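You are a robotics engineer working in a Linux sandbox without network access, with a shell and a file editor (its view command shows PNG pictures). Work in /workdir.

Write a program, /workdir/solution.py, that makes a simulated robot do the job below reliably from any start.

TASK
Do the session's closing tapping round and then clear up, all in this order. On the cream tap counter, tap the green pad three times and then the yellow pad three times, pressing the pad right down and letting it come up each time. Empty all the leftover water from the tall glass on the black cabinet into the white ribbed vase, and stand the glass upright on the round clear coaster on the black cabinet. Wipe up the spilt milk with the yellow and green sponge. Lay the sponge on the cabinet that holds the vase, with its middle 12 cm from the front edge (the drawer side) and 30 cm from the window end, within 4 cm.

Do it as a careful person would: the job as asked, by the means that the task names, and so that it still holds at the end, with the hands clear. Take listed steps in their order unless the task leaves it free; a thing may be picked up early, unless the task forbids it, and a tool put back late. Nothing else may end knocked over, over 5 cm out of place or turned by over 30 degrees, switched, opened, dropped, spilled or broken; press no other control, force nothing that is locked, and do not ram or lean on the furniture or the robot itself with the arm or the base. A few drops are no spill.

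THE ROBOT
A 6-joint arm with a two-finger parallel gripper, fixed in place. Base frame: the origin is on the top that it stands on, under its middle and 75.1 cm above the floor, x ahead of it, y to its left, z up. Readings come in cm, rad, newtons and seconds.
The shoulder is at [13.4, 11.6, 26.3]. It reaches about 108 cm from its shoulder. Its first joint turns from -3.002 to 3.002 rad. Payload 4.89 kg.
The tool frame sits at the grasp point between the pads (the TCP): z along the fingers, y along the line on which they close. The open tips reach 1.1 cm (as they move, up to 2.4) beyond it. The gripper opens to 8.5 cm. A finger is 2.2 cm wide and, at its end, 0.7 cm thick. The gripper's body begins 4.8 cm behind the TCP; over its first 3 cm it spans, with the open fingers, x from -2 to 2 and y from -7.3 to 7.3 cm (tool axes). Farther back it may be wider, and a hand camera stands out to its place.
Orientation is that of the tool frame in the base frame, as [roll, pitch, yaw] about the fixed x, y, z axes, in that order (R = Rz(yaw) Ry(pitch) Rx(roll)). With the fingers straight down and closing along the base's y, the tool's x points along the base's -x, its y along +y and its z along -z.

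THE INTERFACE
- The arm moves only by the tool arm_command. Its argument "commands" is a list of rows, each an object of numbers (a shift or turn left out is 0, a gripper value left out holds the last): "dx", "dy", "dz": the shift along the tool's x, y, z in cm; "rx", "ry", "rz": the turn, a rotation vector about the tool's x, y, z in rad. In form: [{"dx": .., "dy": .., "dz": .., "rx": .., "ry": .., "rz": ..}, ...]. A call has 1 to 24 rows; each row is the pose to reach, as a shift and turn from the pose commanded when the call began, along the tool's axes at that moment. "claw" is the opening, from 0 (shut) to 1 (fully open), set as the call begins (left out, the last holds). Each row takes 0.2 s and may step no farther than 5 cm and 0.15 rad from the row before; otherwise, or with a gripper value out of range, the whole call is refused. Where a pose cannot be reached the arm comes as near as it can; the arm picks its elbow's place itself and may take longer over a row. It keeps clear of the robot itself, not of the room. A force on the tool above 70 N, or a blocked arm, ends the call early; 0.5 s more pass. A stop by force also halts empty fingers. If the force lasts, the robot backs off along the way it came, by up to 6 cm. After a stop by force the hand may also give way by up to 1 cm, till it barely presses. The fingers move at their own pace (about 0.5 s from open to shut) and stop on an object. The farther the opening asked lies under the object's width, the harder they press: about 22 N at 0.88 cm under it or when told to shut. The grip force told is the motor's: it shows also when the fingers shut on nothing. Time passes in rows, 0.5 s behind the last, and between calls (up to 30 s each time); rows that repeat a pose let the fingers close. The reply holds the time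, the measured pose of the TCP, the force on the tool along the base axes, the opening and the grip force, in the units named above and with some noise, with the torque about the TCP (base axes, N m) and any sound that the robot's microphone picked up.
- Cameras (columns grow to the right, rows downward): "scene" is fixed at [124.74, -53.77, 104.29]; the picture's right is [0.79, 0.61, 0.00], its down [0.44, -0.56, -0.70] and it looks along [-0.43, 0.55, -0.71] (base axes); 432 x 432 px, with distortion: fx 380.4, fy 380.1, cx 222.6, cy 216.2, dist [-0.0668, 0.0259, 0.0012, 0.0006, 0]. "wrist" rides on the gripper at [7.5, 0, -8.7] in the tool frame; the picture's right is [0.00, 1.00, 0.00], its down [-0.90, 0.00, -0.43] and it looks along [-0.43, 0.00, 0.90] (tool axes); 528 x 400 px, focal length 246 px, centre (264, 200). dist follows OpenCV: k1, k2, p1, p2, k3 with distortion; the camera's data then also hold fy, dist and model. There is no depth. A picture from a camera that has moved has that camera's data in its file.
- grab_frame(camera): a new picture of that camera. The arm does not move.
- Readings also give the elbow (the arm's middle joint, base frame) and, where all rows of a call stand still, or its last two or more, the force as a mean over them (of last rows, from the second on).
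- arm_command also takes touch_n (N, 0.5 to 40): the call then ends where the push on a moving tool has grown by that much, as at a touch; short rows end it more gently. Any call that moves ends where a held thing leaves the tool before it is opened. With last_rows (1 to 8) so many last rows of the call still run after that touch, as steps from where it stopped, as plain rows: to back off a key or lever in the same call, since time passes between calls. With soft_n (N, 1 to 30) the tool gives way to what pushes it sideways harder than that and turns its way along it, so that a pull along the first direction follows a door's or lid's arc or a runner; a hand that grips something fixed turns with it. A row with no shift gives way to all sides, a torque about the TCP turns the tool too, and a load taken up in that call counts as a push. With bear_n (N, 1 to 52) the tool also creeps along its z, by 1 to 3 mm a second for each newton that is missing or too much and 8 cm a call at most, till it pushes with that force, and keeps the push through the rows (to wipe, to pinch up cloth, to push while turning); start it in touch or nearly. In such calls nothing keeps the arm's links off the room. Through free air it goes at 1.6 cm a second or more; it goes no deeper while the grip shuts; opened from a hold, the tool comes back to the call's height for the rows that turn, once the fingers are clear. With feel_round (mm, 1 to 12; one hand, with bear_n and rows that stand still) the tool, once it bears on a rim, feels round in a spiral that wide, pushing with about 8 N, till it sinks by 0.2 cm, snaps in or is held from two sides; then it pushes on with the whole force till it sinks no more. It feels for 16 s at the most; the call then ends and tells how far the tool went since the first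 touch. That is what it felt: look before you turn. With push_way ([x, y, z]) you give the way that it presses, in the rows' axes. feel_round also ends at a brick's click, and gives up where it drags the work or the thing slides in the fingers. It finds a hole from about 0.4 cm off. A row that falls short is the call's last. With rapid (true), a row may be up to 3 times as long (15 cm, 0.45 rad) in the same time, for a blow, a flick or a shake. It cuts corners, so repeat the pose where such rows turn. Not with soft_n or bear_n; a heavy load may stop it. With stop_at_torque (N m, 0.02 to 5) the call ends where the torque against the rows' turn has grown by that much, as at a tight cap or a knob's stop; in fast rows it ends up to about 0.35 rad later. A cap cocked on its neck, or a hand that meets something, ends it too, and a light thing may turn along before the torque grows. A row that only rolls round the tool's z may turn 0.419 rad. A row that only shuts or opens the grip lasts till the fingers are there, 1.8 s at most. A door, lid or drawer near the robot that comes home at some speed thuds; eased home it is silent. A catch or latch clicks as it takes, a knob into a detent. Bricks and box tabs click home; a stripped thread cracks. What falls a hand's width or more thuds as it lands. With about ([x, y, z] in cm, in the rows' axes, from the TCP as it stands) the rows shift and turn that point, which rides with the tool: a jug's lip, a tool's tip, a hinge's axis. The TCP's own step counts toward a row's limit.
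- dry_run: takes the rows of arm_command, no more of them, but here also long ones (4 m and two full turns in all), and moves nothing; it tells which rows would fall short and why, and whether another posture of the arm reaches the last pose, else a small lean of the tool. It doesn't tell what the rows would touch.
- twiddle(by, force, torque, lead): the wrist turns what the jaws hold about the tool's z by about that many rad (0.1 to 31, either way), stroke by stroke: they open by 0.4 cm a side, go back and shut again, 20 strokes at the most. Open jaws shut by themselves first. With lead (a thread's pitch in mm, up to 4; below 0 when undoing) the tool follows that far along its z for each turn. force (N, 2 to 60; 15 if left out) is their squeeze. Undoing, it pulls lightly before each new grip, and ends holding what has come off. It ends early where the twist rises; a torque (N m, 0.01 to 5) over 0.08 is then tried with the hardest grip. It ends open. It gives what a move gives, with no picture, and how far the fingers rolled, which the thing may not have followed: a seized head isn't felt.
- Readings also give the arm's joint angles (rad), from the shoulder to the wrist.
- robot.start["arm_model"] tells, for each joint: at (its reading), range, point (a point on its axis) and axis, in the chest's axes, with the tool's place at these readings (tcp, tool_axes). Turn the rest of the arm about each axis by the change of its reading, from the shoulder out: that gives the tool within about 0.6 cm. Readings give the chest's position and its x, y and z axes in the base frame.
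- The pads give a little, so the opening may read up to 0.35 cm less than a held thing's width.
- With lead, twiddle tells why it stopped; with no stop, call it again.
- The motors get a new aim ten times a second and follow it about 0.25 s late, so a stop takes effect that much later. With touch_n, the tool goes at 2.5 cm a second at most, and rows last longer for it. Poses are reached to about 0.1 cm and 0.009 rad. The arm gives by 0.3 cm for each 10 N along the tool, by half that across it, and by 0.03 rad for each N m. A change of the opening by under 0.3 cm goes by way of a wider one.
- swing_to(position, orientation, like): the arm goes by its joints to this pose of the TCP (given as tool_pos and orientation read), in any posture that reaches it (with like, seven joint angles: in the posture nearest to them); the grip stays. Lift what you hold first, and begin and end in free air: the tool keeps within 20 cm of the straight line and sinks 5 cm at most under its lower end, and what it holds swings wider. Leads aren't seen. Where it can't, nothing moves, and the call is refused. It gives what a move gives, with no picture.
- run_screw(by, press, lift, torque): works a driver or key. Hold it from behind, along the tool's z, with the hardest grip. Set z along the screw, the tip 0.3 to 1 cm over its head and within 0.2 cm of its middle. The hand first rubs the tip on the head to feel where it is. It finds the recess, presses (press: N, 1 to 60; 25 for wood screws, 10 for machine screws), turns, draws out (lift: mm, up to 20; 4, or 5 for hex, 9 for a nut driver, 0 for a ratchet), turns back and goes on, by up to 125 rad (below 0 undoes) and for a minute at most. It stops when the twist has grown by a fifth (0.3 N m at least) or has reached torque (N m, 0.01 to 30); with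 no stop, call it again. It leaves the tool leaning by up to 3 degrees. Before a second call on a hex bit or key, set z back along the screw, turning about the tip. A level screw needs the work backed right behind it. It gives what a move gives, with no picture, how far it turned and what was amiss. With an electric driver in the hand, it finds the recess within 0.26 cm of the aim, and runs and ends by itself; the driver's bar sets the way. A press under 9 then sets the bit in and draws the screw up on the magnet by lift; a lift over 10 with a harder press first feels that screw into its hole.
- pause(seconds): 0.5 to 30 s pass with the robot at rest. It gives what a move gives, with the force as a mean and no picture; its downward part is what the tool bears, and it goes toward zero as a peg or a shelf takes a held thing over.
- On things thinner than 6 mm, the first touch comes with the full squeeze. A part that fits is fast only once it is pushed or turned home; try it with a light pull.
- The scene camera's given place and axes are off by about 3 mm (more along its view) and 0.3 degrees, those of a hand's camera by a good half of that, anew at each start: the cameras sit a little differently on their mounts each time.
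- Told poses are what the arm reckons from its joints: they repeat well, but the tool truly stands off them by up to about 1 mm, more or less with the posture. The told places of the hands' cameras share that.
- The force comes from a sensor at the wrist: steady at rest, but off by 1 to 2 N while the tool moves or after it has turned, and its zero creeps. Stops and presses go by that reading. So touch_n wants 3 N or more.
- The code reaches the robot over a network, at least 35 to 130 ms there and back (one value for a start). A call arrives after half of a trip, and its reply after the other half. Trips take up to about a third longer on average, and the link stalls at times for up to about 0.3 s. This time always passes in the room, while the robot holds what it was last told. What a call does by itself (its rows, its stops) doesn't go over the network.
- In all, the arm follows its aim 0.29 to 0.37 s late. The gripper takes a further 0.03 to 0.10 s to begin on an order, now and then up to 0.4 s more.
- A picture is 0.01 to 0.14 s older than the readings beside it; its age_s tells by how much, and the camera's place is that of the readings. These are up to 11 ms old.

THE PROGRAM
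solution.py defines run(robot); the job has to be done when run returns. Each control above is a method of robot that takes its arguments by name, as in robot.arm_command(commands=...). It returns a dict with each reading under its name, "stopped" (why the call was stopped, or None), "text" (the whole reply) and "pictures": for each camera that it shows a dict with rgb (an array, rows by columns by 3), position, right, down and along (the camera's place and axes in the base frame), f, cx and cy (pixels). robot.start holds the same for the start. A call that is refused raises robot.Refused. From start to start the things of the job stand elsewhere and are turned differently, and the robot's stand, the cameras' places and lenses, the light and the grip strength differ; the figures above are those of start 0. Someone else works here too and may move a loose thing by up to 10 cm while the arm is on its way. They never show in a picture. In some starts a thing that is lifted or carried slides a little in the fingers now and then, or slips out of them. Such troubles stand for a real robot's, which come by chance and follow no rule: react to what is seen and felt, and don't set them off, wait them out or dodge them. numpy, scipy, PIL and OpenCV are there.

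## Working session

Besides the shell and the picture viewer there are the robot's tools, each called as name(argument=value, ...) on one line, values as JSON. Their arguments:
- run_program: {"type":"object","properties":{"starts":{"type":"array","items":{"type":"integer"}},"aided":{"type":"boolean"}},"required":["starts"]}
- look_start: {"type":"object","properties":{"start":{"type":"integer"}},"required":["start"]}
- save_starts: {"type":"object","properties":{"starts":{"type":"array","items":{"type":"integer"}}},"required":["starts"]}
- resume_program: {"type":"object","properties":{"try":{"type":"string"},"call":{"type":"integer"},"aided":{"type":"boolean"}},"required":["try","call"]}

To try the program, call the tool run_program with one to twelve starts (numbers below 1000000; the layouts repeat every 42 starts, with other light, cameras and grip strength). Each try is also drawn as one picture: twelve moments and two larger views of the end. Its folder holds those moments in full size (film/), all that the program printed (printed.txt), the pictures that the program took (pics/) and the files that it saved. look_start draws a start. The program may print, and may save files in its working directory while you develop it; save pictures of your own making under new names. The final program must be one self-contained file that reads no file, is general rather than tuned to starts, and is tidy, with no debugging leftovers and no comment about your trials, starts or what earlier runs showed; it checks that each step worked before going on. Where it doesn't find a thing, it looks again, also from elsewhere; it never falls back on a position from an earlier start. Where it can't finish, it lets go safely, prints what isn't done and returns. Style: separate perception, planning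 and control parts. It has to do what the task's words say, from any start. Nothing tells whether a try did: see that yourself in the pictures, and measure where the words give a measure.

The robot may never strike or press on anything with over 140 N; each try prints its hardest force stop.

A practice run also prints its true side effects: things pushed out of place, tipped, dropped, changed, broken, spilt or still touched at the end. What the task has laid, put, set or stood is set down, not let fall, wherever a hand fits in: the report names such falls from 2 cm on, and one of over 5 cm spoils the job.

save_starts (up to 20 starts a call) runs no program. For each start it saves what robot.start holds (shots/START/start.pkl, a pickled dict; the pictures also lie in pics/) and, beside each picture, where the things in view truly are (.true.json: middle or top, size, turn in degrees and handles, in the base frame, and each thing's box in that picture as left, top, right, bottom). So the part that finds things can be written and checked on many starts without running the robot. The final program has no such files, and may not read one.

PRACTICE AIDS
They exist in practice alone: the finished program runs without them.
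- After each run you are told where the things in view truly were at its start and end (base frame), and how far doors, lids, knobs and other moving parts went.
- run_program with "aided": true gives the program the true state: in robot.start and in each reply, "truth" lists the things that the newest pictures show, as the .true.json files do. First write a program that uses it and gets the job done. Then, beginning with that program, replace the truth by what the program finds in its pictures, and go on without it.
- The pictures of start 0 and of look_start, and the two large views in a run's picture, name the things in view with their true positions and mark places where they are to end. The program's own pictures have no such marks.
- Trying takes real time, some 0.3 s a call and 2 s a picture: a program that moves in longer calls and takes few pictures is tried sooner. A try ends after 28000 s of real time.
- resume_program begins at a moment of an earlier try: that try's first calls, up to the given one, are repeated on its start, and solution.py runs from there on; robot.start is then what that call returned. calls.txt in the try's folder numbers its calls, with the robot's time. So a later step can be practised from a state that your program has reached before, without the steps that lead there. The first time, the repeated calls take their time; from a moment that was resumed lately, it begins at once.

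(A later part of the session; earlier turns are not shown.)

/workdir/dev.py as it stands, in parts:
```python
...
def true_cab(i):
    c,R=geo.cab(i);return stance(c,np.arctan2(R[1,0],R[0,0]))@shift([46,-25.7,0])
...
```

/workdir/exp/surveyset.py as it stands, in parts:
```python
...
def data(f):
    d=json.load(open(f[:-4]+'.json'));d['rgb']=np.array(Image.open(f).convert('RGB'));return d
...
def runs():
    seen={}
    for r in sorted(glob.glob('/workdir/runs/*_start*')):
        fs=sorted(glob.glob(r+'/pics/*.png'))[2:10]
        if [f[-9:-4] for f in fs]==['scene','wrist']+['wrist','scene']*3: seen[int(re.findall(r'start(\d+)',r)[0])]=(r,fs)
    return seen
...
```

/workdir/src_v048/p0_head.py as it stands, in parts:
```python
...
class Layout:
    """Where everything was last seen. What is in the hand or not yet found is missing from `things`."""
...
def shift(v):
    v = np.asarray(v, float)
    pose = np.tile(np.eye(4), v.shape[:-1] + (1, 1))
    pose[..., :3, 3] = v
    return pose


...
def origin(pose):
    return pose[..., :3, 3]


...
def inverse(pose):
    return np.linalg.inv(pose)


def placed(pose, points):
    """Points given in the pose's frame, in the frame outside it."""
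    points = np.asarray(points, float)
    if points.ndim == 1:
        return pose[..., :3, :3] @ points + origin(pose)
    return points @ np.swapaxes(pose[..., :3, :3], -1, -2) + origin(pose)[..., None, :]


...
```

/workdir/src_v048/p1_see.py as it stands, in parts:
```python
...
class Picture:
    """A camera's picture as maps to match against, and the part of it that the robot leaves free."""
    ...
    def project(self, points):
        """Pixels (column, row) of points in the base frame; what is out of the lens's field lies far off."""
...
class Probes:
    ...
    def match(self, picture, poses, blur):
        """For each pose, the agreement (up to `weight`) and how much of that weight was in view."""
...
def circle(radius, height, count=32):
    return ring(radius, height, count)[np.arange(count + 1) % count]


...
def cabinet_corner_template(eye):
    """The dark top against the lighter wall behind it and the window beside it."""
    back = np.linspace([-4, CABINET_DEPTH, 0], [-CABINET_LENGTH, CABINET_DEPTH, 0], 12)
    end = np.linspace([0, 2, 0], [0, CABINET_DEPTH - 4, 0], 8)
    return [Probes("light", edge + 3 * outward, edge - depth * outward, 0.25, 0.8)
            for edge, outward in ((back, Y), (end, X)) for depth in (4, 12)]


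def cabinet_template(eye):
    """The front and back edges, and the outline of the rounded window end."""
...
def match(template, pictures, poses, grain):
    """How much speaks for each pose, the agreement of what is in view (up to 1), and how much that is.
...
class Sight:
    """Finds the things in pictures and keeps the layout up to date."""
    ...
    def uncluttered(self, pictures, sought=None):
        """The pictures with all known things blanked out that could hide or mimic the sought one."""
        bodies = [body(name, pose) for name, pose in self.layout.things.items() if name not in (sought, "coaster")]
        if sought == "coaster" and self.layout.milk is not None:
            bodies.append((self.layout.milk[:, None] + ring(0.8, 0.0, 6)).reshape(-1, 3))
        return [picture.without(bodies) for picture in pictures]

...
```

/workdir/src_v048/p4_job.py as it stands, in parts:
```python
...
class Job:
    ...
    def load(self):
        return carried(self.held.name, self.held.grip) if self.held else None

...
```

View /workdir/tmp/a.png

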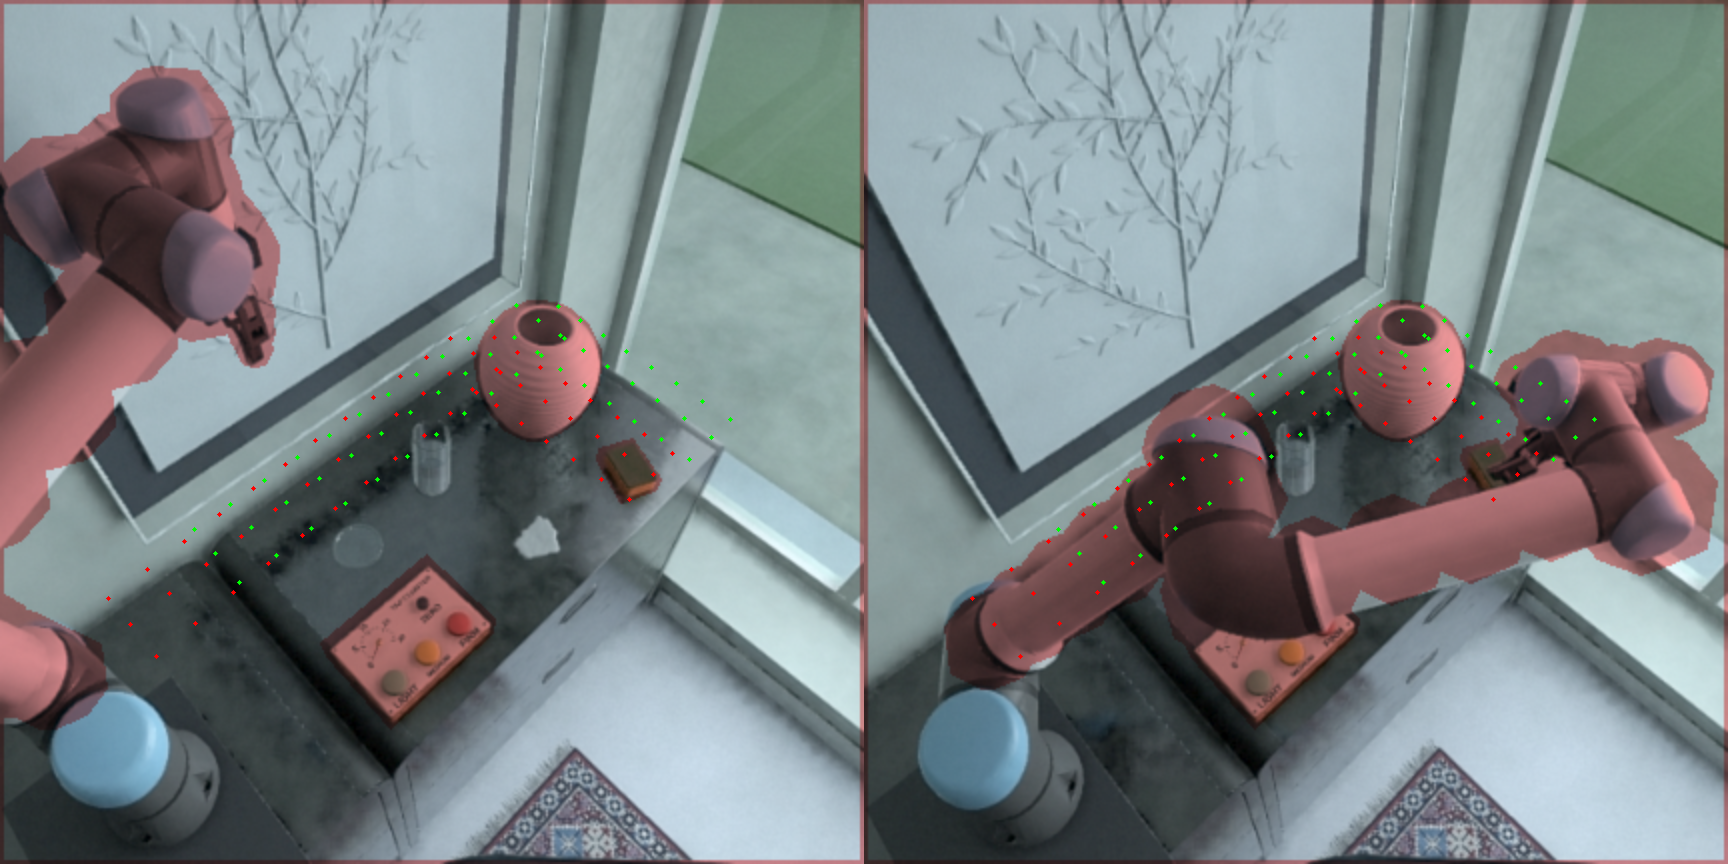

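```bash
cd /workdir && cat > exp/t_end.py <<'E'
from exp.surveyset import *
import sys
from multiprocessing import Pool
xs=np.arange(-30,30.1,0.5)
def end_t(eye): return cabinet_template(eye)[2:]
def one(a):
    n,(r,fs)=a;K,P,T,cab=load(n,fs)
    lay=Layout(None,{k:T[k] for k in ('vase','counter','sponge') if k in T});S=Sight(lay);U=S.uncluttered(P)
    poses=cab@shift(xs[:,None]*X);o='%6d l%2d'%(n,n%42);worst=9
    for name,t,pics,g in (('corner',lambda e:cabinet_corner_template(e)[2:],[U[1]],1.5),('end0',end_t,[U[1]],.3),('endW',end_t,U[2::2],.3),('endS',end_t,U[3::2],.3),('all',end_t,U[2:],.3)):
        s,ag,sh=match(t,pics,poses,g);near=np.abs(xs)<(4.1 if name=='corner' else 2.1);far=np.abs(xs)>5.1
        k=np.flatnonzero(near)[s[near].argmax()];f=np.flatnonzero(far)[s[far].argmax()]
        o+=' | %s %.2f(sh %.2f @%4.1f) vs %.2f@%3.0f'%(name,s[k],sh[k],xs[k],s[f],xs[f])
    return s[k]-s[f],o+' vase %.0f'%placed(inverse(cab),origin(T['vase']))[0]
if __name__=='__main__':
    with Pool(2) as p: R=sorted(p.map(one,list(runs().items()),1))
    for _,t in R[:25]+R[25::8]: print(t)
    print(len(R))
E
./py exp/t_end.py; cat > exp/showsurv.py <<'E'
from exp.surveyset import *
import sys
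rows=[]
for n in map(int,sys.argv[1:]):
    r,fs=runs()[n];cab=true_cab(n%42);ims=[]
    for i in (0,1,2,4,6):
        d=data(fs[i]);im=(255*(d['rgb']/255)**0.7).astype(np.uint8);P=Picture(d)
        for q in P.project(placed(cab,np.vstack([np.linspace([0,0,0],[0,53,0],6),np.linspace([-92,0,0],[-92,53,0],6)]))): cv2.circle(im,tuple(q.astype(int).tolist()),2,(0,255,0),-1)
        ims.append(cv2.resize(im,(int(im.shape[1]*300/im.shape[0]),300),interpolation=cv2.INTER_AREA))
    rows.append(np.hstack(ims))
w=max(r.shape[1] for r in rows)
Image.fromarray(np.vstack([np.pad(r,((0,0),(0,w-r.shape[1]),(0,0))) for r in rows])).save('tmp/a.png')
E
./py exp/showsurv.py 741522 350111 311796 697668
```

```text
212617 l13 | corner 0.49(sh 0.50 @ 4.0) vs 0.50@  6 | end0 0.46(sh 0.40 @ 1.0) vs 0.32@  6 | endW 0.30(sh 0.27 @-0.5) vs 0.06@-20 | endS 0.46(sh 0.40 @ 1.0) vs 0.32@  6 | all 0.41(sh 0.65 @ 1.0) vs 0.28@  6 vase -18
  1715 l35 | corner 0.31(sh 0.28 @-2.5) vs 0.24@ -6 | end0 0.36(sh 0.28 @-2.0) vs 0.03@-23 | endW 0.36(sh 0.32 @-0.5) vs 0.05@-20 | endS 0.33(sh 0.25 @-2.0) vs 0.03@-28 | all 0.32(sh 0.58 @-1.5) vs 0.06@-20 vase -26
  1614 l18 | corner 0.29(sh 0.28 @-1.0) vs 0.24@ -6 | end0 0.34(sh 0.25 @-0.5) vs 0.01@ -8 | endW 0.34(sh 0.30 @-1.0) vs 0.08@-16 | endS 0.07(sh 0.04 @-0.5) vs 0.01@-26 | all 0.36(sh 0.34 @-1.0) vs 0.07@-17 vase -25
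    29 l29 | corner 0.31(sh 0.22 @-0.5) vs 0.16@-16 | end0 0.30(sh 0.21 @ 0.0) vs 0.06@-20 | endW 0.25(sh 0.21 @ 0.0) vs 0.08@-15 | endS 0.22(sh 0.14 @ 0.0) vs 0.05@-24 | all 0.39(sh 0.34 @ 0.0) vs 0.09@-24 vase -16
741522 l12 | corner 0.23(sh 0.28 @-2.0) vs 0.17@ -6 | end0 0.30(sh 0.23 @-2.0) vs 0.02@-19 | endW 0.29(sh 0.29 @-0.5) vs 0.06@-25 | endS 0.18(sh 0.12 @-2.0) vs 0.02@-19 | all 0.34(sh 0.42 @-1.0) vs 0.03@-24 vase -27
    13 l13 | corner 0.39(sh 0.28 @-1.0) vs 0.19@  6 | end0 0.21(sh 0.27 @-1.5) vs 0.04@-20 | endW 0.28(sh 0.23 @ 0.0) vs 0.07@-20 | endS 0.22(sh 0.28 @-0.5) vs 0.03@-20 | all 0.37(sh 0.51 @ 0.0) vs 0.06@-20 vase -18
179773 l13 | corner 0.35(sh 0.28 @-1.0) vs 0.19@  8 | end0 0.35(sh 0.25 @ 0.5) vs 0.02@-24 | endW 0.29(sh 0.24 @-0.5) vs 0.05@-20 | endS 0.32(sh 0.22 @ 1.0) vs 0.01@-10 | all 0.35(sh 0.46 @ 0.0) vs 0.04@-18 vase -18
538518 l36 | corner 0.24(sh 0.19 @-1.5) vs 0.22@ -6 | end0 0.32(sh 0.22 @-1.5) vs 0.02@ -6 | endW 0.28(sh 0.24 @-0.5) vs 0.08@-22 | endS 0.23(sh 0.14 @-1.5) vs 0.01@ -7 | all 0.39(sh 0.37 @-1.0) vs 0.06@-24 vase -18
908310 l18 | corner 0.29(sh 0.28 @-2.5) vs 0.24@ -6 | end0 0.34(sh 0.25 @-1.5) vs 0.02@-30 | endW 0.34(sh 0.28 @ 0.0) vs 0.10@-18 | endS 0.32(sh 0.23 @-1.5) vs 0.01@-25 | all 0.41(sh 0.51 @-0.5) vs 0.09@-18 vase -25
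566861 l29 | corner 0.35(sh 0.25 @ 0.0) vs 0.20@  7 | end0 0.33(sh 0.27 @-1.0) vs 0.04@-15 | endW 0.24(sh 0.21 @ 0.0) vs 0.09@-15 | endS 0.33(sh 0.27 @-1.0) vs 0.03@  6 | all 0.43(sh 0.48 @-0.5) vs 0.10@-15 vase -16
    35 l35 | corner 0.29(sh 0.28 @-1.0) vs 0.19@ -6 | end0 0.34(sh 0.25 @-1.0) vs 0.01@-30 | endW 0.35(sh 0.30 @ 0.0) vs 0.06@-16 | endS 0.14(sh 0.09 @-1.0) vs 0.01@ 30 | all 0.39(sh 0.39 @-0.5) vs 0.05@-16 vase -26
176884 l22 | corner 0.60(sh 0.50 @-0.5) vs 0.25@  7 | end0 0.47(sh 0.40 @ 0.5) vs 0.11@ 10 | endW 0.38(sh 0.36 @-1.0) vs 0.11@-16 | endS 0.47(sh 0.40 @ 0.5) vs 0.11@ 10 | all 0.48(sh 0.78 @-0.5) vs 0.14@-16 vase -30
462136 l10 | corner 0.52(sh 0.44 @ 4.0) vs 0.38@  6 | end0 0.47(sh 0.40 @ 1.0) vs 0.17@ 18 | endW 0.31(sh 0.27 @-0.5) vs 0.09@-16 | endS 0.47(sh 0.40 @ 1.0) vs 0.17@ 18 | all 0.49(sh 0.67 @ 0.0) vs 0.14@ 18 vase -18
514179 l15 | corner 0.30(sh 0.19 @-2.0) vs 0.07@  6 | end0 0.22(sh 0.13 @ 0.0) vs 0.04@-14 | endW 0.33(sh 0.28 @-0.5) vs 0.11@-17 | endS 0.22(sh 0.13 @ 0.0) vs 0.03@-14 | all 0.44(sh 0.41 @-0.5) vs 0.09@-17 vase -28
564259 l31 | corner 0.40(sh 0.28 @-3.0) vs 0.30@ -6 | end0 0.42(sh 0.32 @-1.5) vs 0.03@-10 | endW 0.35(sh 0.30 @ 0.0) vs 0.09@-16 | endS 0.40(sh 0.29 @-1.5) vs 0.03@-10 | all 0.43(sh 0.58 @-0.5) vs 0.08@-16 vase -24
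 84470 l 8 | corner 0.56(sh 0.50 @ 2.5) vs 0.38@  6 | end0 0.44(sh 0.40 @ 0.5) vs 0.13@  6 | endW 0.37(sh 0.34 @-0.5) vs 0.13@-16 | endS 0.45(sh 0.40 @ 0.5) vs 0.13@  6 | all 0.47(sh 0.74 @ 0.0) vs 0.11@  6 vase -28
    71 l29 | corner 0.33(sh 0.22 @-2.5) vs 0.25@  8 | end0 0.40(sh 0.28 @-0.5) vs 0.13@  6 | endW 0.26(sh 0.21 @-0.5) vs 0.10@-15 | endS 0.40(sh 0.28 @-0.5) vs 0.14@  6 | all 0.53(sh 0.48 @-0.5) vs 0.15@  6 vase -16
 30224 l26 | corner 0.34(sh 0.28 @-1.0) vs 0.18@  8 | end0 0.35(sh 0.25 @-0.5) vs 0.03@-19 | endW 0.32(sh 0.25 @-0.5) vs 0.06@-19 | endS 0.25(sh 0.16 @-0.5) vs 0.02@-19 | all 0.46(sh 0.42 @-0.5) vs 0.08@-19 vase -19
158311 l13 | corner 0.44(sh 0.31 @ 4.0) vs 0.30@  6 | end0 0.36(sh 0.25 @ 0.0) vs 0.05@-16 | endW 0.32(sh 0.28 @-1.0) vs 0.07@-20 | endS 0.36(sh 0.25 @ 0.0) vs 0.05@-16 | all 0.47(sh 0.51 @-0.5) vs 0.08@-20 vase -18
848067 l 3 | corner 0.22(sh 0.25 @-0.5) vs 0.23@ -6 | end0 0.34(sh 0.25 @-1.5) vs 0.05@-20 | endW 0.29(sh 0.23 @-0.5) vs 0.05@-16 | endS 0.31(sh 0.22 @-1.5) vs 0.05@-20 | all 0.44(sh 0.45 @-1.0) vs 0.05@-20 vase -17
314227 l25 | corner 0.26(sh 0.16 @-4.0) vs 0.33@ -6 | end0 0.35(sh 0.27 @-2.0) vs 0.02@ -6 | endW 0.32(sh 0.28 @-0.5) vs 0.10@-16 | endS 0.34(sh 0.27 @-2.0) vs 0.02@ -6 | all 0.46(sh 0.55 @-1.0) vs 0.07@-16 vase -27
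  1311 l 9 | corner 0.39(sh 0.28 @ 0.0) vs 0.22@  6 | end0 0.29(sh 0.28 @-0.5) vs 0.02@  6 | endW 0.26(sh 0.23 @-0.5) vs 0.06@-16 | endS 0.29(sh 0.28 @-0.5) vs 0.02@  6 | all 0.45(sh 0.51 @-0.5) vs 0.06@-18 vase -18
568709 l29 | corner 0.28(sh 0.22 @-2.0) vs 0.20@  7 | end0 0.31(sh 0.22 @-0.5) vs 0.03@-29 | endW 0.26(sh 0.21 @-0.5) vs 0.08@-15 | endS 0.31(sh 0.22 @-0.5) vs 0.03@-29 | all 0.46(sh 0.42 @-0.5) vs 0.07@-15 vase -16
814256 l 2 | corner 0.29(sh 0.19 @-1.5) vs 0.07@  6 | end0 0.19(sh 0.12 @-0.5) vs 0.08@-13 | endW 0.35(sh 0.30 @-0.5) vs 0.10@-16 | endS 0.19(sh 0.12 @-0.5) vs 0.09@-13 | all 0.45(sh 0.43 @-0.5) vs 0.06@-13 vase -25
448603 l 1 | corner 0.28(sh 0.19 @-2.0) vs 0.21@ -6 | end0 0.33(sh 0.23 @-1.0) vs 0.02@-26 | endW 0.32(sh 0.25 @-0.5) vs 0.07@-20 | endS 0.24(sh 0.15 @-1.0) vs 0.01@-26 | all 0.46(sh 0.41 @-1.0) vs 0.06@-20 vase -18
     7 l 7 | corner 0.29(sh 0.22 @-4.0) vs 0.23@ -6 | end0 0.37(sh 0.27 @-0.5) vs 0.01@-14 | endW 0.34(sh 0.28 @-0.5) vs 0.10@-16 | endS 0.25(sh 0.16 @-0.5) vs 0.02@-14 | all 0.48(sh 0.44 @-0.5) vs 0.08@-16 vase -25
    52 l10 | corner 0.29(sh 0.22 @-1.5) vs 0.18@ -6 | end0 0.35(sh 0.24 @-0.5) vs 0.02@ 30 | endW 0.25(sh 0.23 @ 0.0) vs 0.07@-18 | endS 0.35(sh 0.24 @-0.5) vs 0.02@ 30 | all 0.47(sh 0.47 @ 0.0) vs 0.06@-18 vase -18
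210003 l 3 | corner 0.33(sh 0.25 @ 0.0) vs 0.19@ -6 | end0 0.34(sh 0.25 @-0.5) vs 0.04@-24 | endW 0.33(sh 0.25 @-0.5) vs 0.05@-24 | endS 0.26(sh 0.18 @-0.5) vs 0.01@-24 | all 0.48(sh 0.43 @-0.5) vs 0.06@-24 vase -17
300792 l30 | corner 0.41(sh 0.34 @ 1.0) vs 0.23@  8 | end0 0.38(sh 0.38 @ 0.5) vs 0.01@ 18 | endW 0.32(sh 0.28 @-0.5) vs 0.11@-16 | endS 0.38(sh 0.38 @ 0.5) vs 0.02@-10 | all 0.53(sh 0.62 @-0.5) vs 0.08@-16 vase -23
927538 l10 | corner 0.49(sh 0.38 @ 4.0) vs 0.36@  6 | end0 0.42(sh 0.32 @ 0.0) vs 0.03@-16 | endW 0.29(sh 0.24 @-0.5) vs 0.08@-20 | endS 0.42(sh 0.32 @ 0.0) vs 0.04@-18 | all 0.54(sh 0.55 @ 0.0) vs 0.08@-16 vase -18
193535 l41 | corner 0.28(sh 0.19 @-0.5) vs 0.21@ -6 | end0 0.37(sh 0.27 @-0.5) vs 0.01@-16 | endW 0.28(sh 0.23 @ 0.0) vs 0.06@-22 | endS 0.37(sh 0.27 @-0.5) vs 0.01@-16 | all 0.51(sh 0.50 @-0.5) vs 0.05@-16 vase -17
    82 l40 | corner 0.50(sh 0.41 @ 0.5) vs 0.28@  8 | end0 0.47(sh 0.40 @-1.0) vs 0.04@ -6 | endW 0.26(sh 0.23 @ 0.0) vs 0.05@  6 | endS 0.47(sh 0.40 @-1.0) vs 0.04@ -6 | all 0.52(sh 0.64 @-1.0) vs 0.04@-23 vase -18
174329 l29 | corner 0.50(sh 0.41 @ 3.5) vs 0.38@  6 | end0 0.49(sh 0.40 @-0.5) vs 0.11@ 22 | endW 0.27(sh 0.21 @ 0.0) vs 0.09@-15 | endS 0.49(sh 0.40 @-0.5) vs 0.12@ 22 | all 0.59(sh 0.61 @-0.5) vs 0.10@ 22 vase -16
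    67 l25 | corner 0.49(sh 0.41 @-1.0) vs 0.30@  6 | end0 0.35(sh 0.40 @-0.5) vs 0.04@-20 | endW 0.38(sh 0.36 @-0.5) vs 0.10@-16 | endS 0.36(sh 0.40 @-0.5) vs 0.02@-12 | all 0.58(sh 0.76 @-0.5) vs 0.08@-16 vase -27
    22 l22 | corner 0.54(sh 0.50 @-1.5) vs 0.17@ -6 | end0 0.48(sh 0.40 @ 0.5) vs 0.12@ -6 | endW 0.40(sh 0.39 @ 0.0) vs 0.12@-16 | endS 0.48(sh 0.40 @ 0.5) vs 0.12@ -6 | all 0.62(sh 0.79 @ 0.0) vs 0.09@ -6 vase -30
  1513 l 1 | corner 0.57(sh 0.50 @ 4.0) vs 0.47@  6 | end0 0.49(sh 0.40 @ 0.0) vs 0.09@ 22 | endW 0.27(sh 0.21 @ 0.0) vs 0.08@-24 | endS 0.49(sh 0.40 @ 0.0) vs 0.09@ 22 | all 0.61(sh 0.61 @ 0.0) vs 0.08@-22 vase -18
133367 l17 | corner 0.56(sh 0.47 @ 0.0) vs 0.34@  9 | end0 0.47(sh 0.40 @-0.5) vs 0.18@  8 | endW 0.41(sh 0.39 @ 0.0) vs 0.06@-20 | endS 0.47(sh 0.40 @-0.5) vs 0.18@  8 | all 0.67(sh 0.78 @-0.5) vs 0.13@  8 vase -26
    61 l19 | corner 0.48(sh 0.41 @ 1.5) vs 0.26@  6 | end0 0.47(sh 0.40 @ 0.0) vs 0.05@ -8 | endW 0.32(sh 0.30 @-0.5) vs 0.05@-20 | endS 0.47(sh 0.40 @ 0.0) vs 0.05@ -7 | all 0.61(sh 0.68 @ 0.0) vs 0.06@  6 vase -21
307451 l11 | corner 0.41(sh 0.31 @-4.0) vs 0.39@ -6 | end0 0.45(sh 0.36 @-2.0) vs 0.04@-30 | endW 0.35(sh 0.28 @-0.5) vs 0.05@-28 | endS 0.46(sh 0.36 @-2.0) vs 0.02@-30 | all 0.60(sh 0.68 @-1.0) vs 0.02@-19 vase -24
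136
```

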